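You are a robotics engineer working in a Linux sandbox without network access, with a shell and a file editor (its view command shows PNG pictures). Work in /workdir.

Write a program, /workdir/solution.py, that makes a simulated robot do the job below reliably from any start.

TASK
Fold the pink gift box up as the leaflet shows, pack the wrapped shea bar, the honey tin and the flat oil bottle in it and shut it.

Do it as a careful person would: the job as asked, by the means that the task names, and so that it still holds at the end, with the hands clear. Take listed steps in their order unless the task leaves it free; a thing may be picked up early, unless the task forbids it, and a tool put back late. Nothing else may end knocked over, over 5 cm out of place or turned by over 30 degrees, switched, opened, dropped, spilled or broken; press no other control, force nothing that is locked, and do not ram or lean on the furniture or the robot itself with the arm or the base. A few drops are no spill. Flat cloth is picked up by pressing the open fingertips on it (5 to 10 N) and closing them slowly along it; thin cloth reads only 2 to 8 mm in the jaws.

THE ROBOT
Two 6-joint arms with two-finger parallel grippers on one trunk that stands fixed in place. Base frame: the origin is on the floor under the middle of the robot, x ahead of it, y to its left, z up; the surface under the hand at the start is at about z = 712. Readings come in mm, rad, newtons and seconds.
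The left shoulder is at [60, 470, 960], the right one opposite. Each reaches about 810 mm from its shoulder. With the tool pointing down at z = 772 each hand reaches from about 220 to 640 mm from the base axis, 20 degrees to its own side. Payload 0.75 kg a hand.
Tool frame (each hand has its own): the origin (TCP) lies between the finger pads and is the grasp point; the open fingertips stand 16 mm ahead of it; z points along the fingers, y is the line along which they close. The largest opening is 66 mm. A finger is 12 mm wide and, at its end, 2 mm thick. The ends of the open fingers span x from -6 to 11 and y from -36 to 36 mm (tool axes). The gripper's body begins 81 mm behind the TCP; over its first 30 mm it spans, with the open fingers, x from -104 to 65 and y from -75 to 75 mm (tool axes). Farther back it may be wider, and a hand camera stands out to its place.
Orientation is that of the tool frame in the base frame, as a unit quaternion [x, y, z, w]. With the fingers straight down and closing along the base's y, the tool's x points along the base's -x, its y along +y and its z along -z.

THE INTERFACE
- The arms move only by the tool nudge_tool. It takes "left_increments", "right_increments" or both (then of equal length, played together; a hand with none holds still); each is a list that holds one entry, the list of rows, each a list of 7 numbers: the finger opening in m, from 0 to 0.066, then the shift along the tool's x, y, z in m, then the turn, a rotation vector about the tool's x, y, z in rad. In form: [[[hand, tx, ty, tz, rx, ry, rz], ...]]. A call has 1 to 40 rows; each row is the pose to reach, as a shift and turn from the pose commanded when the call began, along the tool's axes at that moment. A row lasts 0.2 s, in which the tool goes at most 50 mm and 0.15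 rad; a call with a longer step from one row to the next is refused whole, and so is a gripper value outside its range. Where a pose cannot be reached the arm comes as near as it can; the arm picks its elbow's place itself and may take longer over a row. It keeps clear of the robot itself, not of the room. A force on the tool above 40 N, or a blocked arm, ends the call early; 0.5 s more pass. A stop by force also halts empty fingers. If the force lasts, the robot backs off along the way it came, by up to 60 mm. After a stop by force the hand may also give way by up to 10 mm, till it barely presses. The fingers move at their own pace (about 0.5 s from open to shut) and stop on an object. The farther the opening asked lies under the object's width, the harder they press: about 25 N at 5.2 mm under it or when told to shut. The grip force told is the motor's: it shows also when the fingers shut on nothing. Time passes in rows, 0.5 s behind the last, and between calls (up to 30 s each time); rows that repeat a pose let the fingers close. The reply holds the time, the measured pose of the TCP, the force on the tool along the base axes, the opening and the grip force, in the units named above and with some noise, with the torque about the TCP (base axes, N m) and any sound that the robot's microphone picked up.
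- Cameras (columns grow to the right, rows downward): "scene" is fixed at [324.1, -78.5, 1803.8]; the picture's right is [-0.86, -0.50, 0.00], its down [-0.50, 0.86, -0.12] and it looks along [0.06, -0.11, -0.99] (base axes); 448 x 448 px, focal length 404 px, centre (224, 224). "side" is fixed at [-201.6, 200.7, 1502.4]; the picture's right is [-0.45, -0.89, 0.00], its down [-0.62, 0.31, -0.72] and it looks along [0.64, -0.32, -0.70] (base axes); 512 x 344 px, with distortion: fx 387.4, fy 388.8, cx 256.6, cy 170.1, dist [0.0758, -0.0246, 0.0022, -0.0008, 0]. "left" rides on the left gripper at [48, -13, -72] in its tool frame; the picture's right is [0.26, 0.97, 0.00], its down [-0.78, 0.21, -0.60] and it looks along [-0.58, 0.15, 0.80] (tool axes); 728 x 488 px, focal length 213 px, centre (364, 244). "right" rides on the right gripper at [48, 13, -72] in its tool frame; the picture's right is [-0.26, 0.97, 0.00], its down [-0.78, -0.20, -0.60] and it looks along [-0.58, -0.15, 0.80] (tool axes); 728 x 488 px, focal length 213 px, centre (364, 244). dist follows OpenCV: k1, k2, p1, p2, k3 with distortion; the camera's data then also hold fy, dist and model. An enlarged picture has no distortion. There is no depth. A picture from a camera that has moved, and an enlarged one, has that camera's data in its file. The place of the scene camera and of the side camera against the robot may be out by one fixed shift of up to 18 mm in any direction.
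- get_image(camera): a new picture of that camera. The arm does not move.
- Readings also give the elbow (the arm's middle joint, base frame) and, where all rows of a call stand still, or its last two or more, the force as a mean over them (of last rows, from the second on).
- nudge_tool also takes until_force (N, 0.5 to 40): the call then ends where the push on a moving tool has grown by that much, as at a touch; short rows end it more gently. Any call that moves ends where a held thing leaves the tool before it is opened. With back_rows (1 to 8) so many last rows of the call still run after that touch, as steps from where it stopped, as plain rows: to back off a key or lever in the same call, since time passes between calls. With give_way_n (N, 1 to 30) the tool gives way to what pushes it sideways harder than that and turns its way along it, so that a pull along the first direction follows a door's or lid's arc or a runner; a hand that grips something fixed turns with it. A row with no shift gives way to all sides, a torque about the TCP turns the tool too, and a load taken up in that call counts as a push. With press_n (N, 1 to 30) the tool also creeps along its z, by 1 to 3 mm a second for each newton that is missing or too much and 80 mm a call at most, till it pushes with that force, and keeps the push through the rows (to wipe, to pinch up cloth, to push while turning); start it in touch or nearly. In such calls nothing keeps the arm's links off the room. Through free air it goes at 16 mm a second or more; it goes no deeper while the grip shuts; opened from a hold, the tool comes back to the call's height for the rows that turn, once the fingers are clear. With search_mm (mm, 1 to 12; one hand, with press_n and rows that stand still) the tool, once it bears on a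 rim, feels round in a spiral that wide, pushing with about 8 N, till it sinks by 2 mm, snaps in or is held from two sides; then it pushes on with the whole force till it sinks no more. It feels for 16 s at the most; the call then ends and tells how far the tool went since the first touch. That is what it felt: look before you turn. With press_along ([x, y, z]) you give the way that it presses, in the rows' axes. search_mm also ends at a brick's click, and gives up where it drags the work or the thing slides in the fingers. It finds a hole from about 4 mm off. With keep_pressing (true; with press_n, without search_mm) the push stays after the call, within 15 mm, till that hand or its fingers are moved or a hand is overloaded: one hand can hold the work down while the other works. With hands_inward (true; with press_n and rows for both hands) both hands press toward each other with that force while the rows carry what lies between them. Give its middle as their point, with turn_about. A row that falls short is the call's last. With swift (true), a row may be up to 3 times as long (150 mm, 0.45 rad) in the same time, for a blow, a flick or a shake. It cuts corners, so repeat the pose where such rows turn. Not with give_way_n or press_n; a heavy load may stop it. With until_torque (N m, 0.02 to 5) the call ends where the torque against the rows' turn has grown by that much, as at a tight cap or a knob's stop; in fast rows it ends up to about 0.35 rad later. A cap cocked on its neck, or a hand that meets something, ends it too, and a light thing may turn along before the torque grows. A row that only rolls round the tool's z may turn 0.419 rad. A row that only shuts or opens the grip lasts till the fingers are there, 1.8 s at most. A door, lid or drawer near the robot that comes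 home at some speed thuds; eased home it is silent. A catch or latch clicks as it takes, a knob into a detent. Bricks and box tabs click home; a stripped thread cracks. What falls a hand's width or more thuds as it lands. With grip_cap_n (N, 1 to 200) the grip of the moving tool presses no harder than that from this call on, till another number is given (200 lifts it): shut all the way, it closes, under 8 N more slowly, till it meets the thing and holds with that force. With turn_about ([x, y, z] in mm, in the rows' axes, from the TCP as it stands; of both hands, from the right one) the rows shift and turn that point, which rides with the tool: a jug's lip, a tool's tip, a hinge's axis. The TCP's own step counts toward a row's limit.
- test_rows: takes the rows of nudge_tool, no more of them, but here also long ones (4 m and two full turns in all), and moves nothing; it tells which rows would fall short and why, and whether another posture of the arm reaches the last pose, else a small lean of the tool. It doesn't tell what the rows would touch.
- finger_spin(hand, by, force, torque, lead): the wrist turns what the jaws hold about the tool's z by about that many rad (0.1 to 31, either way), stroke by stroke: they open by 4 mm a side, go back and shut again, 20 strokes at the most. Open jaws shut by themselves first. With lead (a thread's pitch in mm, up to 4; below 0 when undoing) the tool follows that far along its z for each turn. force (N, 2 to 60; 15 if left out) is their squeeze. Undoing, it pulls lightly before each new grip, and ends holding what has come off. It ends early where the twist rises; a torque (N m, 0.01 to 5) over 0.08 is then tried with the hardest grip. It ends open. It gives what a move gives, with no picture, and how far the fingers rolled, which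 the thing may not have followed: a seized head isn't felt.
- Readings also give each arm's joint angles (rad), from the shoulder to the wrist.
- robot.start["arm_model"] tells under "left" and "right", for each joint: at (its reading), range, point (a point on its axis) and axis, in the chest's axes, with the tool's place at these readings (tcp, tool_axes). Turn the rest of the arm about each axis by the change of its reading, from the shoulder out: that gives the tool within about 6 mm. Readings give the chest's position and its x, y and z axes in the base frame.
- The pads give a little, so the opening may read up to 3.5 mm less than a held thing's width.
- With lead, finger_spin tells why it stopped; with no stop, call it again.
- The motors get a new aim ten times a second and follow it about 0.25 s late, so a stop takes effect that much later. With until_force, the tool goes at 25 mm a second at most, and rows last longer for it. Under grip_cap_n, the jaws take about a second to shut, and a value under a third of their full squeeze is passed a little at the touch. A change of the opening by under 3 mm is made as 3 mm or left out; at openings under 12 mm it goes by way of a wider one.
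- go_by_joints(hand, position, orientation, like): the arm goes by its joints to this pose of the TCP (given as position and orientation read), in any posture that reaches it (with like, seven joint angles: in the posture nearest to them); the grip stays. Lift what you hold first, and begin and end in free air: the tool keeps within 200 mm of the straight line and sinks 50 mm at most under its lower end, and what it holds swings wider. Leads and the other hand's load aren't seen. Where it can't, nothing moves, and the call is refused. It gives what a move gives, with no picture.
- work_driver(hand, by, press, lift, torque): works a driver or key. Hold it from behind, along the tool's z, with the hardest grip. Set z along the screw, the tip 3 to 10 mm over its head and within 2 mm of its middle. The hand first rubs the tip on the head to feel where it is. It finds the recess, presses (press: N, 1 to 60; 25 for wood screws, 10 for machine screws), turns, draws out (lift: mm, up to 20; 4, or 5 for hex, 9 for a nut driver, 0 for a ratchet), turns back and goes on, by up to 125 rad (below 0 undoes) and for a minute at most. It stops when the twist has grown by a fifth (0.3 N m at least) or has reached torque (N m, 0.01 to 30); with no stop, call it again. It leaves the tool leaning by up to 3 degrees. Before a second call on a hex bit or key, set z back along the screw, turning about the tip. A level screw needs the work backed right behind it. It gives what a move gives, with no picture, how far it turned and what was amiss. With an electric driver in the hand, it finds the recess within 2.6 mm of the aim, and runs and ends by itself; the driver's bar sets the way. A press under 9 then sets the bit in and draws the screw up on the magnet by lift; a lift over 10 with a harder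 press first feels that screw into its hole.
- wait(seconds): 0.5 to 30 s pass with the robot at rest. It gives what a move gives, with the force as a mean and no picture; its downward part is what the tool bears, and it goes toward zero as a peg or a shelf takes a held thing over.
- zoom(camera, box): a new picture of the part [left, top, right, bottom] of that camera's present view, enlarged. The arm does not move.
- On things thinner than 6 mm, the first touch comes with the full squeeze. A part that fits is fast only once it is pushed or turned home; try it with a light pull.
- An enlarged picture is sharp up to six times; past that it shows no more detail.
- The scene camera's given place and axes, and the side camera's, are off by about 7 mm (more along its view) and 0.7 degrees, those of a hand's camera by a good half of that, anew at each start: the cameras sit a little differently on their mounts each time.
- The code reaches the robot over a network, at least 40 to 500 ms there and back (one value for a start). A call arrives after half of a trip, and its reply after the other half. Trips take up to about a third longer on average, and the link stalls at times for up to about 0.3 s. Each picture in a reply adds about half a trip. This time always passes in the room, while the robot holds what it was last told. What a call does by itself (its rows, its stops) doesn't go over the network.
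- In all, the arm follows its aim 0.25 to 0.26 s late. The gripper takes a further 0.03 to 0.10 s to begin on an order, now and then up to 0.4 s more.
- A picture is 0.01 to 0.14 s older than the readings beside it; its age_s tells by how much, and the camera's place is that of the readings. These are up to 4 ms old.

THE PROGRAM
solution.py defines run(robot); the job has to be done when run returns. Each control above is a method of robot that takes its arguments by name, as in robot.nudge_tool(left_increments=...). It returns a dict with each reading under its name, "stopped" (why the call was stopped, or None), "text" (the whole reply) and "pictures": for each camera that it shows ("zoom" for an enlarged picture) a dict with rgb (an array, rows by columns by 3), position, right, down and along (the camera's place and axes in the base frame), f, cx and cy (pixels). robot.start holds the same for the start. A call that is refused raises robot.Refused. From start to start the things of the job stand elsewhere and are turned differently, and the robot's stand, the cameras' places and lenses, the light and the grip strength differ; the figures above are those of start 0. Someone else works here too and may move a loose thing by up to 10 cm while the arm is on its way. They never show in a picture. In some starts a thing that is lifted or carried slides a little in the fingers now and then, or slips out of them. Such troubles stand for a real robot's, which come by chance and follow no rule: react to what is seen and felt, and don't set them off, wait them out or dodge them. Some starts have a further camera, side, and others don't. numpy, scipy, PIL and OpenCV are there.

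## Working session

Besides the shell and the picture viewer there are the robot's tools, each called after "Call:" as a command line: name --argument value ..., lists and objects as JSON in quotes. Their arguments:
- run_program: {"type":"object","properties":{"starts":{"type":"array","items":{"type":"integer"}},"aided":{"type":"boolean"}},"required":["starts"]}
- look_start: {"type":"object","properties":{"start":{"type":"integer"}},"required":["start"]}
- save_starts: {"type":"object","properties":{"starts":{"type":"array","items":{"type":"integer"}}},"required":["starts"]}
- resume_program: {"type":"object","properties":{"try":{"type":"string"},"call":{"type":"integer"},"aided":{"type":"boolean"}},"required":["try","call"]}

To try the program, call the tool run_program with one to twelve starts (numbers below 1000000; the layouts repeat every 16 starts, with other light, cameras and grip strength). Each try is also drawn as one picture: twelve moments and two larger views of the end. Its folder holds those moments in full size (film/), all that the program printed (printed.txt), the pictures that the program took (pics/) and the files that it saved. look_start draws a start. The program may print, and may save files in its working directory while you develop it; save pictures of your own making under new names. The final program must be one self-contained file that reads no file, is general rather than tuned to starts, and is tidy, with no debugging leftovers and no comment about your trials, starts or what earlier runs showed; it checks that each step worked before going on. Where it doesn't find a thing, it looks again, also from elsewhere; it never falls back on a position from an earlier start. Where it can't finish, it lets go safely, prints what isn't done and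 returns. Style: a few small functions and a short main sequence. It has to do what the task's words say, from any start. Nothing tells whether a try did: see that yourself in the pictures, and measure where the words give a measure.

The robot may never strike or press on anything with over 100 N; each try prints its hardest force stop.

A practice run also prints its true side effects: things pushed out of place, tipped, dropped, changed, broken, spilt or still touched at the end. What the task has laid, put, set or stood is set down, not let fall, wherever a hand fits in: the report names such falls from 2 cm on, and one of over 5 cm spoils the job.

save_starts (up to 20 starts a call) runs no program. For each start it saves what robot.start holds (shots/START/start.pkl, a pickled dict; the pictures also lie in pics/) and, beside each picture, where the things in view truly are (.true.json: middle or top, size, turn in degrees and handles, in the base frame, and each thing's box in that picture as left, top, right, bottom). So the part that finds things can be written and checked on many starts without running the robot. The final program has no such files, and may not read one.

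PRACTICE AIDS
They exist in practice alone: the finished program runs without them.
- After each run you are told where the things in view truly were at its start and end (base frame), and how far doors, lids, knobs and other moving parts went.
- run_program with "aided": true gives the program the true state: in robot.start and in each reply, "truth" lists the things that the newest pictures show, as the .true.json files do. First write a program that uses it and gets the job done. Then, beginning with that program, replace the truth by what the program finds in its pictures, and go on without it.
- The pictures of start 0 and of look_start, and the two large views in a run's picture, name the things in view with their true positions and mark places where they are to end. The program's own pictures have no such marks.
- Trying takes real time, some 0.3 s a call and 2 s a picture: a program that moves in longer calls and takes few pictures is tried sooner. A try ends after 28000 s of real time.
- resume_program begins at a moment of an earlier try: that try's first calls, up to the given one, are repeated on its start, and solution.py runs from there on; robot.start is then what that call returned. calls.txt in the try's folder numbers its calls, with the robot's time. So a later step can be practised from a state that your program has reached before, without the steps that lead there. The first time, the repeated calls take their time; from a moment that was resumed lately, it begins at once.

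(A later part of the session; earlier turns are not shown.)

```bash
cd /workdir && wc -l src/*.py && cat src/a_head.py src/b_arm.py src/c_box.py
```

```text
  110 src/a_head.py
  156 src/b_arm.py
  107 src/c_box.py
  220 src/d_sight.py
   62 src/e_items.py
  144 src/f_rig.py
  102 src/g_look.py
  164 src/h_carry.py
  410 src/i_fold.py
   29 src/z_main.py
 1504 total
from contextlib import suppress
from itertools import compress, islice, product

import cv2
import numpy as np
from scipy.ndimage import map_coordinates
from scipy.spatial.transform import Rotation

UP = np.array([0.0, 0.0, 1.0])
TABLE = 712.0
CARD = 3.0
FLIP = np.diag([-1.0, -1.0, 1.0])  # half a turn about the tool's axis
TIP = np.array([3.0, 0.0, 16.0])  # middle of the shut fingertips, tool frame
BODY = np.array([[x, side * y, -81] for x, y in ((-104, 30), (-20, 75), (20, 75), (65, 30)) for side in (-1, 1)])
OUTERMOST = np.vstack([BODY, [(3, -42, 16), (3, 42, 16), (-108, 0, -135), (42, 0, -154), (0, 42, -154), (0, -42, -154)]]) - TIP
TRUNK = (180, 860)  # the robot's own body lies behind this x and below this z
DECK = (192, 800)  # its deck hides what lies behind this x and below this z
JOINTS = [0, 1, 3, 4, 5, 6]
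DEAD_BAND = np.radians([0.27, 0.13, 0.19, 0.14, 0.1, 0.33])  # lag of each unloaded joint through friction
STIFFNESS = 1000 * np.array([70, 265, 210, 78, 55, 10])  # of each joint, N mm per rad
HAND = np.array([(0, y, -96, 24) for y in (-55, -20, 20, 55)] + [(0, y, -50, 22) for y in (-25, 25)]  # as balls
                + [(-45, 0, -105, 30), (-78, 0, -105, 34), (46, 0, -85, 27), (0, 0, -140, 40), (0, 0, -190, 40)])
FINGERS = np.array([(364, 184), (170, 212), (90, 330), (60, 420), (0, 420), (0, 488),  # hidden in a hand's picture
                    (728, 488), (728, 420), (668, 420), (638, 330), (558, 212)])


class Failed(Exception):
    """A step could not be done."""


class Stopped(Failed):
    """A move did not run its course."""


def unit(v):
    v = np.asarray(v, float)
    return v / np.linalg.norm(v)


def along(degrees):
    return np.array([np.cos(np.radians(degrees)), np.sin(np.radians(degrees))])


def azimuth(v):
    return np.degrees(np.arctan2(v[1], v[0]))


def turn(rotvec):
    return cv2.Rodrigues(np.asarray(rotvec, float))[0]


def turn_of(R):
    return Rotation.from_matrix(R).as_rotvec()


def spin(axis, degrees):
    return turn(unit(axis) * np.radians(degrees))


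def axes(z, y):
    z = unit(z)
    y = unit(y - z * (z @ y))
    return np.column_stack([np.cross(y, z), y, z])


def lean(azimuth, tilt, roll=0.0):
    """Tool pointing down with its wrist leaning towards an azimuth; at roll 0 the jaws close across the lean."""
    u = spin(UP, azimuth)[:, 0]
    t = np.radians(tilt)
    return axes(-u * np.sin(t) - UP * np.cos(t), np.cross(u, UP)) @ spin(UP, roll)


def swung(pose, point, axis, degrees, grip=None):
    """A pose turned about a line."""
    R = spin(axis, degrees)
    return point + R @ (pose[0] - point), R @ pose[1], pose[2] if grip is None else grip


def rows_between(a, b, shift, angle):
    """How many steps of at most that shift and angle lead from one pose to another."""
    return int(max(np.linalg.norm(b[0] - a[0]) / shift, np.linalg.norm(turn_of(b[1] @ a[1].T)) / angle)) + 1


def between(a, b, steps):
    """Evenly spaced poses after a, up to b."""
    swing = turn_of(b[1] @ a[1].T)
    return [(a[0] + (b[0] - a[0]) * t, turn(swing * t) @ a[1], b[2]) for t in np.arange(1, steps + 1) / steps]


def through(stages, steps):
    """Evenly spaced rows of numbers that lead through the given ones."""
    legs = zip(stages, stages[1:], np.broadcast_to(steps, len(stages) - 1))
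    return np.vstack([np.linspace(a, b, count, endpoint=False) for a, b, count in legs] + [stages[-1]])


def off_trunk(tip, R):
    """How far a hand keeps from the robot's own body."""
    return (tip + OUTERMOST @ R.T - [TRUNK[0], np.inf, TRUNK[1]]).max(1).min()


def spared(tip, R, margin):
    """The nearest place above and ahead at which a hand keeps that far from the robot's own body."""
    return tip + max(0, margin - off_trunk(tip, R)) * np.array([1, 0, 1])


def gap(path, other):
    """The least distance between two hands anywhere on their paths."""
    a, b = (np.vstack([tip + (HAND[:, :3] - TIP) @ R.T for tip, R, _ in poses]) for poses in (path, other))
    reach = np.tile(HAND[:, 3], len(path))[:, None] + np.tile(HAND[:, 3], len(other))
    return (np.linalg.norm(a[:, None] - b, axis=2) - reach).min()


class Arm:
    """One arm: its kinematics, the error of its readings and the pose it was last told."""

    def __init__(self, name, start):
        model = start["arm_model"][name]
        chest = np.array(start["chest position"], float)
        self.name = name
        self.side = 1 if name == "left" else -1
        self.eye = np.array([48, -13 * self.side, -72]) - TIP  # its camera, from the fingertips
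        self.rest = np.array(model["at"])[JOINTS]
        self.range = np.array(model["range"])[JOINTS] + [0.04, -0.04]
        self.range[[2, 4], 0] = 0.22  # clear of the stretched elbow and of the straight wrist
        self.points = np.array(model["point"])[JOINTS] + chest
        self.axes = np.array([unit(model["axis"][j]) for j in JOINTS])
        self.tcp = np.array(model["tcp"]) + chest
        self.tool = Rotation.from_matrix(np.array(model["tool_axes"]).T).as_matrix()
        self.error = np.zeros(18)  # joint zeros, base shift and turn, camera shift and turn
        self.update(start)
        self.push = np.zeros(3)  # force that the fingertips are to exert
        self.aim = (None, None, 66.0)
        self.rest_here()

    def update(self, reply):
        self.read = (np.array(reply[self.name + "_position"], float),
                     Rotation.from_quat(reply[self.name + "_orientation"]).as_matrix())
        self.q = np.array(reply[self.name + "_joint angles"])[JOINTS]
        self.width = reply[self.name + "_gripper_width"]
        self.squeeze = reply[self.name + "_gripper_force"]
        self.force = np.array(reply[self.name + "_force"], float)

    def chain(self, q):
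        """TCP, tool axes, and a point and the direction of each joint's axis."""
        R, shift, points, directions = np.eye(3), np.zeros(3), [], []
        for point, axis, angle in zip(self.points, self.axes, q - self.rest):
            points.append(R @ point + shift)
            directions.append(R @ axis)
            step = turn(axis * angle)
            shift = shift + R @ (point - step @ point)
            R = R @ step
        return R @ self.tcp + shift, R @ self.tool, np.array(points), np.array(directions)

    def effect(self, q, point):
        """How joint angles and a shift and turn of the arm's base move a point that rides on the tool."""
        _, _, points, directions = self.chain(q)
        eye = np.eye(3)
        return np.block([[np.cross(directions, point - points).T, eye, np.cross(eye, point - points[1]).T],
                         [directions.T, 0 * eye, eye]])

    def true_chain(self, q):
        p, R, points, directions = self.chain(q + self.error[:6])
        tilt = turn(self.error[9:12])
        return tilt @ (p - points[1]) + points[1] + self.error[6:9], tilt @ R, points, directions

    def corrected(self, read, q):
        """The true TCP and tool axes behind a reading."""
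        p, R = self.chain(q)[:2]
        true_p, true_R = self.true_chain(q)[:2]
        return read[0] + true_p - p, true_R @ R.T @ read[1]

    def pose(self):
        """Where the fingertips truly are, and the tool's axes."""
        p, R = self.corrected(self.read, self.q)
        return p + R @ TIP, R

    def solve(self, tip, R, q, bounded=False):
        """Joint angles near q that put the fingertips there, and by how much they miss.

        Bounded, the joints keep inside their ranges, and the tool rather leans than misses its place."""
        low, high = self.range.T if bounded else (-9, 9)
        weight = 30 if bounded else 200
        for _ in range(40):
            q = np.clip(q, low, high)
            p, now, points, directions = self.true_chain(q)
            p = p + now @ TIP
            miss = np.r_[tip - p, weight * turn_of(R @ now.T)]
            J = np.vstack([np.cross(directions, p - points).T, weight * directions.T])
            J = J * ~((q <= low) & (miss @ J < 0) | (q >= high) & (miss @ J > 0))
            step = np.linalg.solve(J.T @ J + 9 * np.eye(6), J.T @ miss)
            if np.abs(step).max() < 5e-5:
                break
            q = q + step * min(1, 0.4 / np.abs(step).max())
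        return np.clip(q, low, high), np.linalg.norm(miss)

    def posture(self, tip, R):
        """Joint angles for a pose, elbow up and with the wrist unwound."""
        away = tip - 216 * R[:, 2] - self.points[1]
        ahead = self.tcp - self.points[1]
        waist = self.rest[0] + np.arctan2(away[1], away[0]) - np.arctan2(ahead[1], ahead[0])
        q = np.array([waist, 0.6, 1.2, 0.0, 1.2, 0.0])
        q[5] = turn_of(self.chain(q)[1].T @ R)[2] * np.sign(self.axes[5] @ self.tool[:, 2])
        q = self.solve(tip, R, q)[0]
        return (q + np.pi) % (2 * np.pi) - np.pi

    def stretch(self, pose):
        """The distance from shoulder to wrist, as a share of the most."""
        wrist = pose[0] - 216 * pose[1][:, 2]
        return np.linalg.norm(wrist - self.points[1]) / np.linalg.norm(np.diff(self.points[[1, 2, 4]], axis=0), axis=1).sum()

    def room(self, path):
        """How far, in rad, a path keeps from the ends of the joints' ranges; below zero if it is out of reach."""
        q, least = self.posture(*path[0][:2]), np.inf
        for tip, R, _ in path:
            q, miss = self.solve(tip, R, q)
            least = min(least, (q - self.range[:, 0]).min(), (self.range[:, 1] - q).min(), 1 - miss, off_trunk(tip, R) / 100)
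        return least

    def best_roll(self, path):
        """Of the two rolls that give the same grip, the path in that one which leaves the joints more room."""
        return max(([(tip, R @ roll, grip) for tip, R, grip in path] for roll in (np.eye(3), FLIP)), key=self.room)

    def trail(self):
        return np.linalg.norm(self.pose()[0] - self.aim[0])

    def sag(self, q):
        """How far each joint gives under the arm's own weight."""
        p, R, points, directions = self.chain(q)
        weights = ((points[2], 9.1, 2), (points[4], 4.9, 3), (p - 90 * R[:, 2] - 2 * R[:, 0], 2.6, 6))
        return sum((np.cross(at - points, -weight * UP) * directions).sum(1) * (np.arange(6) < borne)
                   for at, weight, borne in weights) / STIFFNESS

    def rest_here(self):
        """Guesses from the readings what the motors aim at, as is needed after a stop."""
        self.told, self.sure = self.chain(self.q - self.sag(self.q))[:2], False
        self.aim_q, self.lag, self.strain = self.q, np.zeros(6), np.zeros(6)
        self.aim = (*self.pose(), self.aim[2])

    def line(self, tip=None, R=None, grip=None, speed=30, start=None):
        """Evenly spaced poses from the present aim (or from start) to a new one."""
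        start = start or self.aim
        end = [old if new is None else new for old, new in zip(start, (tip, R, grip))]
        return between(start, end, rows_between(start, end, speed, min(0.11, speed / 100)))

    def across(self, start, end, R, grip, speed=35):
        """Poses that lead from one point to another at an even slope, while the wrist turns the way its joints allow."""
        q0, q1, path = self.solve(start, self.aim[1], self.aim_q, bounded=True)[0], self.posture(end, R), []
        steps = int(max(np.linalg.norm(end - start) / speed, np.abs(q1 - q0).max() / 0.12)) + 1
        for t in np.arange(1, steps + 1) / steps:
            p, M = self.true_chain(q0 + (q1 - q0) * t)[:2]
            path.append((spared(np.r_[(p + M @ TIP)[:2], start[2] + t * (end[2] - start[2])], M, 12), M, grip))
        return path

    def commands(self, path):
        """The poses to tell the motors so that the fingertips follow a path in spite of errors and friction."""
        out = []
        for tip, R, grip in path:
            q, miss = self.solve(tip, R, self.aim_q)
            if miss > 1 or (np.minimum(q - self.range[:, 0], self.range[:, 1] - q) < 0).any():
                q = self.solve(tip, R, self.aim_q, bounded=True)[0]
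            strain = self.effect(q, tip)[:3, :6].T @ self.push / STIFFNESS
            self.lag = np.clip(self.lag + (q + strain - self.aim_q - self.strain) / np.radians(0.15), -1, 1)
            self.aim_q, self.strain = q, strain
            sag = self.sag(q)
            out.append((*self.chain(q + strain - sag + self.lag * (DEAD_BAND + 0.56 * np.abs(sag)))[:2], grip))
        return out


def mirrored(half):
    return half + [(-x, y) for x, y in half[::-1]]


def blank():
    """The panels of the flat blank: parent, a point of the crease, the way out from the crease, and outline."""
    panels = {
        "base": (None, None, None, mirrored([(86.5, -71.7), (86.5, 71.6)])),
        "front": ("base", (0, -71.7), (0, -1), mirrored([(87.5, -119.8), (87.5, -71.7)])),
        "top": ("front", (0, -119.8), (0, -1), mirrored([(83.3, -126.7), (83.5, -119.8)])),
        "inner": ("top", (0, -126.7), (0, -1), mirrored(
            [(29.5, -172.5), (31, -175.5), (63.5, -175.5), (65, -172.5), (80.7, -172.5), (83.3, -126.7)])),
        "back": ("base", (0, 71.6), (0, 1), mirrored([(87.5, 71.6), (87.5, 119.5)])),
        "lid": ("back", (0, 119.5), (0, 1), mirrored([(83, 119.5), (83, 252.4)])),
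        "flap": ("lid", (0, 252.4), (0, 1), mirrored([(77, 252.4), (66, 294.5)]))}
    for sx in (1, -1):
        def half(outline):
            return [(sx * x, y) for x, y in outline[::sx]]
        panels["side", sx] = ("base", (86.5 * sx, 0), (sx, 0), half([(86.5, -69), (134.8, -69), (134.8, 69), (86.5, 69)]))
        panels["ear", sx, -1] = (("side", sx), (0, -68), (0, -1), half(
            [(89.5, -128), (122.8, -128), (132.8, -108), (132.8, -68), (89.5, -68)]))
        panels["ear", sx, 1] = (("side", sx), (0, 68), (0, 1), half(
            [(89.5, 68), (132.8, 68), (132.8, 104.5), (122.8, 124.3), (89.5, 124.3)]))
        panels["wing", sx] = ("lid", (82.2 * sx, 0), (sx, 0), half(
            [(82.2, 126.5), (90, 129.5), (97, 134.5), (104, 141.5), (113, 155), (121.5, 170), (121.5, 232), (82.2, 247.5)]))
    return panels


def rim(outline):
    """Points every 4 mm along an outline, with the outward direction at each."""
    rows = []
    for a, b in zip(np.array(outline), np.roll(outline, -1, 0)):
        way, length = unit(b - a), np.linalg.norm(b - a)
        rows += [(*(a + way * s), 0, way[1], -way[0], 0) for s in np.arange(2 + length % 4 / 2, length - 1.9, 4)]
    return np.array(rows)


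PANELS = blank()
CREASES = list(PANELS)[1:]
RIMS = {name: rim(panel[3]) for name, panel in PANELS.items()}
SIDES = [("side", 1), ("side", -1)]
LOCKED = ["front", "top", "inner", ("ear", 1, -1), ("ear", -1, -1), *SIDES]  # what the tabs hold in place
FLAPS = {"inner": (48.5, [(0, -124)]), "flap": (42, [(0, 252.4)]),  # how long each is, and where its crease may be worked
         **{("side", sx): (48.3, [(86.5 * sx, y) for y in (0, 22, -22, 44, -44)]) for sx in (1, -1)},
         **{("wing", sx): (39.3, [(82.2 * sx, 200)]) for sx in (1, -1)}}


class Box:
    """Place and folds of the box; its frame has x to its right, y to its back and its origin under the base's middle."""

    def __init__(self, x, y, yaw, angles=None):
        self.origin, self.yaw, self.R = np.array([x, y, TABLE]), yaw, spin(UP, yaw)
        self.angles = angles or dict.fromkeys(CREASES, 0.0)

    def at(self, x, y, z=0.0):
        return self.origin + self.R @ [x, y, z]

    def way(self, x, y, z=0.0):
        return self.R @ unit([x, y, z])

    def frames(self):
        """For each panel, the turn and shift that lead from the flat blank to the room, and the creases that carry it."""
        frames = {"base": (self.R, self.at(0, 0, CARD / 2), {})}
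        for name in CREASES:
            parent, point, out, _ = PANELS[name]
            R, shift, creases = frames[parent]
            point, axis = np.array([*point, 0]), np.array([out[1], -out[0], 0])
            fold = turn(axis * np.radians(self.angles[name]))
            frames[name] = (R @ fold, shift + R @ (point - fold @ point), {**creases, name: (shift + R @ point, R @ axis)})
        return frames

    def faces(self):
        """The corners of both faces of every panel."""
        return [np.array(PANELS[name][3]) @ R[:, :2].T + shift + side * CARD / 2 * R[:, 2]
                for name, (R, shift, _) in self.frames().items() for side in (-1, 1)]

    def rims(self):
        return np.vstack([RIMS[name][:, :3] @ R.T + shift for name, (R, shift, _) in self.frames().items()])

    def cover(self):
        """Points of the table that lie under the box."""
        middles = [face.mean(0) for face in self.faces()[::2]]
        return np.vstack([self.rims()[::2], middles])[:, :2]

    def local(self, points):
        """Points on the table as seen in the box's frame."""
        return (points - self.origin[:2]) @ self.R[:2, :2]

    def on(self, name, point, folds, tool=np.eye(3)):
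        """Where a point and axes that ride on a panel of the blank come to be with some creases folded otherwise."""
        R, shift, _ = Box(*self.origin[:2], self.yaw, {**self.angles, **folds}).frames()[name]
        return R @ point + shift, R @ tool

    def near(self, goal, shift, degrees):
        return np.linalg.norm(self.origin - goal.origin) < shift and abs(self.towards(goal, 1).yaw - self.yaw) < degrees

    def towards(self, goal, share):
        """The box that share of the way to another place."""
        x, y, _ = self.origin + share * (goal.origin - self.origin)
        return Box(x, y, self.yaw + share * ((goal.yaw - self.yaw + 180) % 360 - 180), self.angles)


SIDE_PLACE = Box(385, -105, 180)  # here the right hand reaches both sides
WORKPLACE = Box(362, -24, 180)  # here the hands reach the ears and the front wall
LAST_PLACE = Box(380, -12, 180)  # here they have room for the rest
```

```bash
cd /workdir && cat src/d_sight.py src/e_items.py
```

```text
def drawn(outlines, shape):
    """A mask of what the outlines cover."""
    mask = np.zeros(shape, np.uint8)
    for outline in outlines:
        cv2.fillPoly(mask, [np.round((np.clip(outline, -9999, 9999) - 0.5) * 8).astype(np.int32)], 1, shift=3)
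    return mask


def sample(image, pixels):
    return map_coordinates(image, [pixels[..., 1] - 0.5, pixels[..., 0] - 0.5], order=1, mode="nearest")


def past_deck(eye, rays):
    """Whether rays from a camera go down clear of the robot's deck."""
    return rays[..., 0] * (eye[2] - DECK[1]) > np.minimum(rays[..., 2], 0) * (eye[0] - DECK[0])


class View:
    """A picture, the place of its camera, and which of its pixels show card (1), table (-1) or neither."""

    def __init__(self, picture, arm=None):
        self.rgb, self.f, self.centre = picture["rgb"], picture["f"], np.array([picture["cx"], picture["cy"]])
        self.given = np.array(picture["position"], float), np.column_stack([picture[k] for k in ("right", "down", "along")])
        self.arm, self.reading = arm, arm and (arm.read, arm.q)
        logs = np.log(cv2.GaussianBlur(self.rgb.astype(np.float32), (0, 0), 0.7) + 8)
        red, blue = logs[..., 0] - logs[..., 1], logs[..., 2] - logs[..., 1]
        self.hue = np.dstack([red, blue])
        self.light, self.pink = logs[..., 0], np.minimum(red + blue, 1.3 * red)
        self.pink[(self.rgb[..., 0] > 252) & (self.rgb[..., 1] < 245) & (blue > -0.05)] += 0.12  # card in the sun
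        self.place(np.zeros(6))
        rays = np.dstack([*np.indices(red.shape)[::-1] - self.centre[:, None, None], np.full(red.shape, self.f)])
        self.free = (1 - drawn([FINGERS] if arm else [], red.shape)) * past_deck(self.position, rays @ self.axes.T)
        card = (self.pink > 0.14) & (self.light > np.log(70))
        table = (self.pink < 0.1) & (blue < 0) & (self.light > np.log(100)) & (self.rgb[..., 1] < 250)
        self.evidence = (card.astype(np.float32) - table) * self.free
        slope = cv2.GaussianBlur(np.hypot(*np.gradient(logs[..., 1])), (0, 0), 1.2)
        self.lines = np.pad((np.minimum(10 * slope, 1) * self.free)[1:-1, 1:-1], 1)

    def place(self, slack):
        """Puts the camera where the arm's calibration and a further small shift and turn say it is."""
        self.position, self.axes = self.given
        if self.arm:
            (p, R), (true_p, self.tool) = self.reading[0], self.arm.corrected(*self.reading)
            self.position = true_p + self.tool @ ((self.position - p) @ R + self.arm.error[12:15])
            self.axes = self.tool @ turn(self.arm.error[15:]) @ R.T @ self.axes
        self.position, self.axes = self.position + slack[:3], turn(slack[3:]) @ self.axes

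    def project(self, points):
        ahead = (points - self.position) @ self.axes
        return self.centre + self.f * ahead[..., :2] / np.maximum(ahead[..., 2:], 5)

    def plan(self, image, middle, half, step, height):
        """An image as seen from straight above on a level plane; columns run along x and rows along y."""
        grid = np.arange(-half, half + step / 2, step)
        points = np.stack(np.broadcast_arrays(middle[0] + grid, middle[1] + grid[:, None], height), -1)
        pixels = (self.project(points) - 0.5).astype(np.float32)
        return cv2.remap(image, pixels[..., 0], pixels[..., 1], cv2.INTER_LINEAR)

    def bare(self, spots, radius):
        """Whether the table has nothing but its own hue around each spot."""
        hues = np.array([self.plan(self.hue, spot, radius, 4, TABLE) for spot in spots])
        return (abs(hues - np.median(hues, axis=(0, 1, 2))).max(3) > 0.16).mean((1, 2)) < 0.02

    def shadow(self, box):
        return drawn([self.project(face) for face in box.faces()], self.pink.shape)

    def mismatch(self, box):
        """The share of table seen where the panels around the base should be, and of card seen around the box."""
        covered = self.shadow(box)
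        inside = self.evidence[covered > drawn([self.project(box.faces()[0])], covered.shape)]
        around = self.evidence[cv2.dilate(covered, np.ones((17, 17))) > cv2.dilate(covered, np.ones((5, 5)))]
        return (inside < 0).sum() / max(1, (inside > 0).sum()), (around > 0).sum() / max(1, around.size)

    def edges(self, pixels, normals, reach):
        """How far along each normal the card ends, and whether such an end was found."""
        steps = np.arange(-reach - 3, reach + 3.1, 0.5)
        lines = pixels[:, None] + steps[:, None] * normals[:, None]
        pink, light, free = (sample(image, lines) for image in (self.pink, self.light, self.free))
        ends = (pink[:, :-12] > 0.14) & (pink[:, 12:] < 0.14) & (light[:, 12:] > light[:, :-12] - 0.6)
        slope = pink[:, 4:-8] - pink[:, 8:-4]
        merit = slope * ends * free[:, 12:] * free[:, :-12] / (1 + (steps[6:-6] / reach) ** 2 / 2)
        rows, best = np.arange(len(pixels)), np.clip(merit.argmax(1), 1, merit.shape[1] - 2)
        a, b, c = (slope[rows, best + k] for k in (-1, 0, 1))
        nudge = np.clip(0.25 * (a - c) / np.minimum(a - 2 * b + c, -1e-6), -0.5, 0.5)
        return steps[best + 6] + nudge, (merit[rows, best] > 0.05) & (best == merit.argmax(1))


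class Tracker:
    """A Kalman filter over both arms' errors, a hand camera's slack, the box's place and folds, and the scene camera."""

    SLACK, PLACE, FOLDS, SCENE = slice(36, 42), slice(42, 45), slice(45, -6), slice(-6, None)

    def __init__(self, arms):
        self.state = np.zeros(51 + len(CREASES))
        self.parts = {arm: slice(18 * i, 18 * i + 18) for i, arm in enumerate(arms)}
        for arm, part in self.parts.items():
            arm.error = self.state[part]
        arm_doubt = np.r_[np.radians([1, 1, 1, 2, 2, 2]), [4] * 3, [0.005] * 3, [4] * 3, [0.007] * 3]
        self.cov = np.diag(np.r_[arm_doubt, arm_doubt, [1] * 9, [0.3] * len(CREASES), [12] * 3, [0.012] * 3] ** 2)

    @property
    def box(self):
        return Box(*self.state[self.PLACE], dict(zip(CREASES, self.state[self.FOLDS])))

    def index(self, part):
        return np.arange(len(self.state))[45 + CREASES.index(part) if part in CREASES else part]

    def assume(self, part, value, doubt=4):
        """Replaces what is known about a crease or another part of the state."""
        index = np.atleast_1d(self.index(part))
        self.cov[index], self.cov[:, index] = 0, 0
        self.state[index], self.cov[index, index] = value, np.square(doubt)

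    def place(self, view):
        view.place(self.state[self.SLACK if view.arm else self.SCENE])

    def search(self, view, yaws):
        """Finds the box anywhere on the table, at one of these turns."""
        middle, box, found = np.array([380, -60]), self.box, []
        seen = view.plan(view.evidence, middle, 600, 3, TABLE)
        for yaw in yaws:
            faces = [(view.position + (face - view.position) * (TABLE - view.position[2]) / (face[:, 2:] - view.position[2]))
                     for face in Box(*box.origin[:2], yaw, box.angles).faces()]
            shape = drawn([(face - box.origin)[:, :2] / 3 + 110.5 for face in faces], (221, 221))
            _, score, _, at = cv2.minMaxLoc(cv2.matchTemplate(seen, shape.astype(np.float32), cv2.TM_CCORR))
            found.append((score, *(middle - 270 + 3 * np.array(at)), yaw))
        self.assume(self.PLACE, max(found)[1:], [20, 20, 4])

    def scan(self, views, names, expected):
        """Finds roughly how far the named creases are folded."""
        box, trust = self.box, 0 if "lid" in names else 12  # the lines printed on the lid look like edges

        def merit(angles):
            box.angles.update(zip(names, angles))
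            rims = box.rims()
            return sum(cv2.sumElems(view.evidence * view.shadow(box))[0] + trust * sample(view.lines, view.project(rims)).sum()
                       for view in views) - abs(angles - expected).sum()
        steps = np.arange(-30 * (names[0][0] == "ear"), {"inner": 127, "lid": 93}.get(names[-1], 115), 3.0 * len(names))
        return max(product(steps, repeat=len(names)), key=merit)

    def outline(self, view):
        """Pixels of the box's outline, the outward normal at each, and how the state moves them along it."""
        box, rows, edge_on = self.box, [], []
        covered = view.shadow(box)
        for name, (R, shift, creases) in box.frames().items():
            facing = unit(view.position - shift) @ R[:, 2]
            points = RIMS[name][:, :3] @ R.T + shift + np.sign(facing) * CARD / 2 * R[:, 2]
            edge_on += [view.project(points)] * int(abs(facing) < 0.12)
            out = RIMS[name][:, 3:] @ R.T
            across = np.cross(np.cross(out, R[:, 2]), points - view.position)
            across *= np.sign((across * out).sum(1, keepdims=True)) / np.linalg.norm(across @ view.axes[:, :2], axis=1)[:, None]
            depth = (points - view.position) @ view.axes[:, 2]
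            pull = across * view.f / np.maximum(depth, 5)[:, None]
            J = np.zeros((len(points), len(self.state)))
            J[:, self.SLACK if view.arm else self.SCENE] = -np.c_[pull, np.cross(points - view.position, pull)]
            J[:, self.PLACE] = np.c_[pull[:, :2], np.radians(np.cross(points - box.origin, pull)[:, 2])]
            for crease, (point, axis) in creases.items():
                J[:, self.index(crease)] = np.radians(np.cross(points - point, pull) @ axis)
            rows.append((view.project(points), across @ view.axes[:, :2], J, np.linalg.norm(pull, axis=1), depth))
        pixels, normals, J, scale, depth = map(np.concatenate, zip(*rows))
        if view.arm:
            J[:, self.parts[view.arm]] = J[:, self.SLACK] @ np.c_[
                view.arm.effect(view.reading[1], view.position), np.kron(np.eye(2), view.tool)]
        keep = (depth > 30) & (pixels > 4).all(1) & (pixels < np.array(covered.shape[::-1]) - 4).all(1)
        keep &= sample(view.free, pixels) > sample(cv2.dilate(drawn(edge_on, covered.shape), np.ones((7, 7))), pixels)
        for beyond in (2 + 2.5 * scale, 4 + 4 * scale):
            keep &= sample(covered, pixels + beyond[:, None] * normals) == 0
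        return pixels[keep], normals[keep], J[keep], scale[keep]

    def misfit(self, view, reach):
        """How far the card's edges lie from the outline, how much each counts, and how the state moves them."""
        self.place(view)
        pixels, normals, J, scale = self.outline(view)
        misses, found = view.edges(pixels, normals, reach)
        return misses, found / (1 + (5 * misses / reach) ** 2) / (max(reach / 4, 1) ** 2 + scale ** 2), J

    def fit(self, views, loose=()):
        """Fits the state to the card's edges; keeps the result and returns True if the pictures bear it out."""
        self.assume(self.SLACK, 0, np.repeat([0.5, 0.002], 3))
        before, prior, known = self.state.copy(), self.state.copy(), np.linalg.inv(self.cov)
        folds = [self.index(name) for name in loose]
        for reach in (30, 20, 20, 12, 9, 8, 5, 4, 3, 3):
            if loose and reach == 9:
                self.state[folds] = prior[folds] = self.scan(views, loose, before[folds])
            misses, weights, J = map(np.concatenate, zip(*[self.misfit(view, reach) for view in views]))
            if reach > 9:
                weights *= ~J[:, folds].any(1)
            information = known + J.T @ (J * weights[:, None])
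            self.state += np.linalg.solve(information, J.T @ (weights * misses) + known @ (prior - self.state))
        holes, spill = np.max([view.mismatch(self.box) for view in views], axis=0)
        surprise = (self.state - prior) @ known @ (self.state - prior)
        self.quality = (((weights > 0) & (abs(misses) < 1.5)).sum(), len(misses), holes, spill, surprise)
        if self.quality[0] > 40 and holes < 0.25 and spill < 0.2 and surprise < 60:
            self.cov = np.linalg.inv(information)
            return True
        self.state[:] = before
        for view in views:
            self.place(view)
        return False

    def loosen(self, loose):
        """Allows for what the hands may have done to the box since it was last seen."""
        self.assume(self.PLACE, self.state[self.PLACE], [12, 12, 4])
        angles = self.box.angles
        firm = LOCKED if angles["front"] > 85 else ()
        for name, angle in angles.items():
            self.assume(name, angle, 4 if name in loose else 0.2 if name in firm else 1 if abs(angle) < 5 else 2)

    def update(self, views, loose=()):
        """Fits the box where it was, or else wherever the pictures show it."""
        if self.fit(views, loose):
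            return True
        place = self.state[self.PLACE].copy()
        self.search(views[0], place[2] + np.arange(-48, 49, 4))
        if self.fit(views, loose):
            return True
        self.assume(self.PLACE, place, [12, 12, 4])
        return False


def oblong(left, right, low, high):
    return np.array([(left, low), (right, low), (right, high), (left, high)], float)


def disc(radius):
    return radius * np.array([along(a) for a in range(0, 360, 10)])


def tones(rgb):
    """Brightness and yellowness, in a form that the strength of the light only shifts."""
    logs = np.log(np.float32(rgb) + 20)
    return np.dstack([logs[..., 1], logs[..., 1] - logs[..., 2]])


class Item:
    """A thing to pack: how its top looks (x runs across the grip), its slot in the box, and where it was last seen."""

    def __init__(self, name, slot, symmetry, outline, *patches):
        self.name, self.slot, self.symmetry, self.outline, self.patches = name, slot, symmetry, outline, patches
        self.width, self.place, self.yaw, self.boxed = np.ptp(outline[:, 0]), None, 0.0, False

    def likeness(self, yaw, step):
        half = int((np.linalg.norm(self.outline, axis=1).max() + 2) / step)
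        rgb = np.full((6 * half + 3, 6 * half + 3, 3), (150, 133, 108), np.float32)
        for outline, colour in self.patches:
            rgb[drawn([(outline @ spin(UP, yaw)[:2, :2].T / step + half + 0.5) * 3], rgb.shape[:2]) > 0] = colour
        return cv2.GaussianBlur(tones(cv2.resize(rgb, (2 * half + 1,) * 2, interpolation=cv2.INTER_AREA)), (0, 0), 1 / step)

    def match(self, view, middle, half, step, yaws, lift=0):
        """The best likeness in a level square, on the table or above it: its score, place and turn."""
        seen = tones(view.plan(view.rgb, middle, half, step, TABLE + 20 + lift))
        seen, found = cv2.GaussianBlur(seen, (0, 0), 1 / step), []
        for yaw in yaws:
            likeness = self.likeness(yaw, step)
            _, score, _, at = cv2.minMaxLoc(cv2.matchTemplate(seen, likeness, cv2.TM_CCOEFF_NORMED))
            found.append((score, *(middle[:2] - half + step * (np.array(at) + len(likeness) // 2)), yaw))
        score, x, y, yaw = max(found)
        return score, np.array([x, y]), yaw

    def find(self, view, middle, half, rivals):
        """Looks for the thing around a point; notes where it lies if nothing else fits better there."""
        _, place, yaw = self.match(view, middle, half, 2, range(0, self.symmetry, 10))
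        self.score, place, yaw = self.match(view, place, 48, 0.75, yaw + np.arange(-8, 9, 2)[:self.symmetry])
        found = self.score > 0.52 and all(
            rival.match(view, place, 46, 2, range(0, rival.symmetry, 10))[0] < self.score for rival in rivals if rival is not self)
        self.place, self.yaw = (place, yaw) if found else (None, 0.0)
        return found

    def footprint(self):
        return self.outline @ spin(UP, self.yaw)[:2, :2].T + self.place


def gifts():
    bar, tin, bottle, ink = oblong(-20, 20, -31, 31), disc(25.5), oblong(-18, 18, -35, 35), (165, 150, 110)
    return [
        Item("honey tin", (1, -26), 1, tin, (tin, (175, 170, 165)), (disc(22.5), (220, 190, 105)), (disc(13), (200, 170, 95))),
        Item("flat oil bottle", (-43, 25), 360, bottle, (oblong(-17.5, 17.5, -35, 20), (70, 100, 50)),
             (oblong(-14, 14, -26, 11), (205, 200, 175)), (oblong(-8, 8, 21, 35), (195, 145, 50))),
        Item("wrapped shea bar", (41, 28), 180, bar, (bar, (215, 200, 155)), (oblong(-2.5, 2.5, -26, 26), ink),
             (oblong(7, 11, -15, 15), ink), (oblong(-11, -7, -15, 15), ink))]
```

```bash
cd /workdir && cat src/f_rig.py src/g_look.py
```

```text
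class Rig:
    """Both arms, the cameras, and what is known about the box and the things to pack."""

    def __init__(self, robot):
        self.robot = robot
        self.left, self.right = self.arms = Arm("left", robot.start), Arm("right", robot.start)
        self.scene = View(robot.start["pictures"]["scene"])
        self.tracker, self.items, self.clicks = Tracker(self.arms), gifts(), 0

    @property
    def box(self):
        return self.tracker.box

    def other(self, arm):
        return self.right if arm is self.left else self.left

    def leeway(self, arm, path):
        """How well a path keeps within the arm's reach and clear of the other hand; below zero if it does not."""
        return min(arm.room(path), (gap(path, [self.other(arm).aim]) - 15) / 300)

    def call(self, tool, **arguments):
        reply = getattr(self.robot, tool)(**arguments)
        self.clicks += reply["text"].count("click")
        if "left_position" in reply:
            for arm in self.arms:
                arm.update(reply)
        return reply

    def play(self, paths, **options):
        """Runs the arms along their paths together."""
        count = max(len(path) for path in paths.values())
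        plans = {arm: arm.commands(path + path[-1:] * (count - len(path))) for arm, path in paths.items()}
        rows = {arm: [arm.told] for arm in paths}
        for step in range(count):
            parts = max(rows_between(rows[arm][-1], plans[arm][step], 48, 0.145) for arm in paths)
            for arm in paths:
                rows[arm] += between(rows[arm][-1], plans[arm][step], parts)
        for first in range(1, max(map(len, rows.values())), 40):
            for arm in paths:
                p0, R0 = arm.told[:2]
                options[arm.name + "_increments"] = [[
                    [float(np.clip(grip, 0, 66)) / 1000, *((p - p0) @ R0 / 1000).tolist(), *turn_of(R0.T @ R).tolist()]
                    for p, R, grip in rows[arm][first:first + 40]]]
            reply = self.call("nudge_tool", **options)
            for arm in paths:
                arm.told, arm.aim = rows[arm][:first + 40][-1], paths[arm][-1]
                arm.sure &= "out of reach" not in reply["text"]
            if reply["stopped"]:
                for arm in self.arms:
                    arm.rest_here()
                    arm.push = 0 * UP
                raise Stopped(reply["stopped"])

    def move(self, arm, tip=None, R=None, grip=None, speed=30, hold=0, **options):
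        path = arm.line(tip, R, grip, speed)
        self.play({arm: path + path[-1:] * hold}, **options)

    def resync(self, arm):
        """Gives the motors a known aim again, in free air."""
        if arm.room([arm.aim]) > 0.1:
            p, R = arm.told[:2]
            self.call("go_by_joints", hand=arm.name, position=p.tolist(), like=np.insert(arm.q, 2, 0).tolist(),
                      orientation=Rotation.from_matrix(R).as_quat().tolist())
            arm.sure = True

    def travel(self, arm, tip, R, grip=None, over=None):
        """Goes up, across above the box, and down to a pose."""
        if arm.push.any():
            self.withdraw(arm)
        over = over or max(self.box.rims()[:, 2].max() + 40, TABLE + 70)
        start, end = np.r_[arm.aim[0][:2], max(over, arm.aim[0][2])], np.r_[tip[:2], max(over, tip[2])]
        path = arm.line(start) + arm.across(start, end, R, arm.aim[2] if grip is None else grip)
        if not arm.sure or arm.trail() > 7:
            self.play({arm: path})
            self.resync(arm)
            path = [arm.aim]
        self.play({arm: path + arm.line(tip, R, start=path[-1], speed=20)})

    def follow(self, arm, path, most=25):
        """Follows a path against a springy load, pushing the harder the farther the fingertips trail."""
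        for first in range(0, len(path), 2):
            self.play({arm: path[first:first + 2]})
            J = arm.effect(arm.q, arm.aim[0])[:3, :6]
            arm.push = arm.push + 0.8 * np.linalg.solve(J / STIFFNESS @ J.T + 0.3 * np.eye(3), arm.aim[0] - arm.pose()[0])
            arm.push = arm.push * min(1, most / max(np.linalg.norm(arm.push), 1))

    def guarded(self, arm, path, rows=3):
        """Follows a path and stops if something holds the hand back."""
        for first in range(0, len(path), rows):
            self.play({arm: path[first:first + rows]})
            if arm.trail() > 14:
                raise Stopped(f"the {arm.name} hand was held back")

    def touch(self, arm, tip, R, grip, force=3):
        """Lowers the hand onto what lies at that pose; returns the shift to where it was met."""
        self.move(arm, tip + 7 * UP, R, grip, speed=15)
        arm.push = -force * UP
        self.move(arm, tip, speed=4, hold=1)
        return (arm.pose()[0] - tip) * UP

    def press(self, arm, tip, R, grip, force):
        self.travel(arm, tip + 10 * UP - 20 * R[:, 2], R, grip)
        rise = self.touch(arm, tip, R, grip)
        arm.push = -force * UP
        self.move(arm, tip + rise, hold=1)

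    def withdraw(self, arm, grip=None):
        """Eases off, opens as far as told and draws the fingers back along themselves."""
        arm.push = 0 * UP
        self.move(arm, grip=grip, hold=0 if grip is None else 2)
        self.move(arm, spared(arm.aim[0] - 28 * arm.aim[1][:, 2], arm.aim[1], 3), speed=12)

    def park(self, *arms):
        for arm in arms:
            tip = np.array([260, 400 * arm.side, 1000])
            if np.linalg.norm(arm.aim[0] - tip) > 40:
                self.travel(arm, tip, lean(90 * arm.side, 0, 90 * arm.side))

    def let_go(self):
        """Frees both hands from whatever they touch and takes them away."""
        for _ in range(3):
            with suppress(Stopped, self.robot.Refused):
                for arm in sorted(self.arms, key=lambda arm: arm.push.any()):
                    arm.rest_here()
                    arm.push = 0 * UP
                    self.move(arm, arm.aim[0] + 3 * UP, grip=min(66, arm.width + 14), hold=2)
                    self.move(arm, spared(arm.aim[0] + 20 * UP - 15 * arm.aim[1][:, 2], arm.aim[1], 12), grip=66, speed=5)
                return self.park(*self.arms)

    def picture(self, arm):
        return View(self.call("get_image", camera=arm.name)["pictures"][arm.name], arm)

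    def overview(self, x, y, half):
        """An enlarged picture of a part of the table from the scene camera, with the hands out of its way."""
        self.park(*self.arms)
        size = self.scene.rgb.shape[0]
        half = min(half * self.scene.f / (self.scene.position[2] - TABLE), size / 2)
        corner = np.clip(self.scene.project(np.array([x, y, TABLE])) - half, 0, size - 2 * half)
        reply = self.call("zoom", camera="scene", box=[int(edge) for edge in (*corner, *(corner + 2 * half))])
        view = View(reply["pictures"]["zoom"])
        self.tracker.place(view)
        return view


LEANS = np.array([lean(side, tilt, roll) for tilt in (0, 20, 40) for side in range(0, 360, 45 if tilt else 360)
                  for roll in range(0, 360, 30)])


def outlook(arm, target, far, swing, tilt, roll):
    """The pose from which a hand's camera sees a target from that far, above its fingers."""
    R = lean(azimuth(arm.points[1] - target) + swing, tilt, roll)
    return target - R @ (far * unit([-0.08, 0, 1]) + arm.eye), R, 0


def in_sight(arm, eye, points):
    """For each lean of the hand, the share of the points that show above the fingers."""
    x, y, z = ((points - eye) @ LEANS).T
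    rise = (0.97 * x - 0.26 * arm.side * y) / np.maximum(z, 1)
    return np.mean((-0.38 < rise) & (rise < 0.2) & (abs(y) < 1.2 * z) & past_deck(eye, points - eye)[:, None], axis=0)


def outlooks(rig, arm, wanted, around, slant=0 * UP):
    """Poses within reach that show the wanted points at about that slant, and many of those around; the best first."""
    effort, rated = 0.1 * np.linalg.norm(turn_of(arm.aim[1].T @ LEANS), axis=1), []
    for far, x, y in product((400, 340, 280), (0, -0.3, 0.3), (0, -0.3, 0.3)):
        eye = wanted.mean(0) + far * unit(UP + slant + [x, y, 0])
        merits = 2 * in_sight(arm, eye, wanted) + 1.5 * in_sight(arm, eye, around) - effort
        merits -= 3 * abs(slant[:2] @ [x, y]) + 0.3 * np.hypot(x, y) + far / 600
        rated += [(merit, (eye - R @ arm.eye, R, 0)) for merit, R in zip(merits, LEANS)]
    return (pose for _, pose in sorted(rated, key=lambda entry: -entry[0])
            if arm.stretch(pose) < 0.97 and gap([pose], [rig.other(arm).aim]) > 50 and arm.room([pose]) > 0.1)


def view_of(rig, arm, wanted, around, slant=0 * UP, choice=0):
    """Takes a picture of the wanted points from the best pose, or from a later choice."""
    poses = list(islice(outlooks(rig, arm, wanted, around, slant), choice + 1))
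    if not poses:
        raise Failed(f"the {arm.name} camera cannot be brought there")
    rig.travel(arm, *poses[-1])
    return rig.picture(arm)


def find_box(rig):
    """Searches the whole table for the box, with the scene camera and, failing that, with the hands' cameras."""
    for arm in (None, rig.right, rig.left):
        if arm:
            rig.park(rig.other(arm))
            rig.travel(arm, *outlook(arm, np.array([380, 100 * arm.side - 100, TABLE]), 450, 0, 25, 90 * arm.side))
        view = rig.picture(arm) if arm else rig.overview(400, -120, 420)
        rig.tracker.search(view, range(0, 360, 4))
        if rig.tracker.fit([view]):
            return
    raise Failed("the box is not to be seen")


def look(rig, arm, *loose):
    """Measures anew where the box lies and how far the named creases stand; returns the box."""
    for choice in (0, 20, 0, 50):
        box = rig.box
        faces = dict(zip(box.frames(), box.faces()[::2]))
        wanted = np.vstack([faces[name] for name in loose or faces])
        way = loose and box.way(*((-1, 0) if "lid" in loose else PANELS[loose[0]][2]))
        slants = [-0.7 * way, 0.45 * way] if loose else [0 * UP]
        views = [view_of(rig, arm, wanted, box.rims()[::8], slant, choice) for slant in slants]
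        rig.tracker.loosen(loose)
        if rig.tracker.update(views, loose):
            return rig.box
        if choice == 20:
            find_box(rig)
    raise Failed("the box's edges are not to be made out")


def calibrate(rig):
    """Finds the flat blank, and learns from views of it how far each arm's readings are off."""
    find_box(rig)
    for arm in rig.arms:
        seen = 0
        for far, swing, tilt, roll in ((380, 0, 20, 90), (300, 35, 35, 180), (300, -35, 35, 270), (330, 0, 25, 0),
                                       (260, -20, 15, 225), (260, 20, 15, 45), (340, 0, 30, 315), (340, 0, 25, 135)):
            target = rig.box.at(0, 60) + [0, 60 * arm.side, 0]
            poses = [outlook(arm, target, far, swing, tilt + more, roll) for more in (0, 10, 20)]
            poses = [pose for pose in poses if arm.room([pose]) > 0.1]
            if poses and seen < 6:
                rig.travel(arm, *poses[0])
                seen += rig.tracker.update([rig.picture(arm)])
        if seen < 3:
            raise Failed(f"the {arm.name} camera does not show the blank")
        rig.park(arm)


def find_items(rig):
    """Finds the things from above, and those that don't show there with the left hand's camera."""
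    view = rig.overview(440, 10, 340)
    rig.tracker.loosen(())
    rig.tracker.update([view])
    missing = [item for item in rig.items if not item.find(view, np.array([450, 10]), 320, rig.items)]
    for spot in ((380, 130), (380, -20), (550, 130), (530, -20), (400, -170)):
        if missing:
            target = np.array([*spot, TABLE])
            closer = view_of(rig, rig.left, target[None], target + [(x, y, 0) for x, y in disc(90)])
            missing = [item for item in missing if not item.find(closer, target, 170, rig.items)]
    if missing:
        raise Failed(f"the {missing[0].name} is not to be seen")
    return view
```

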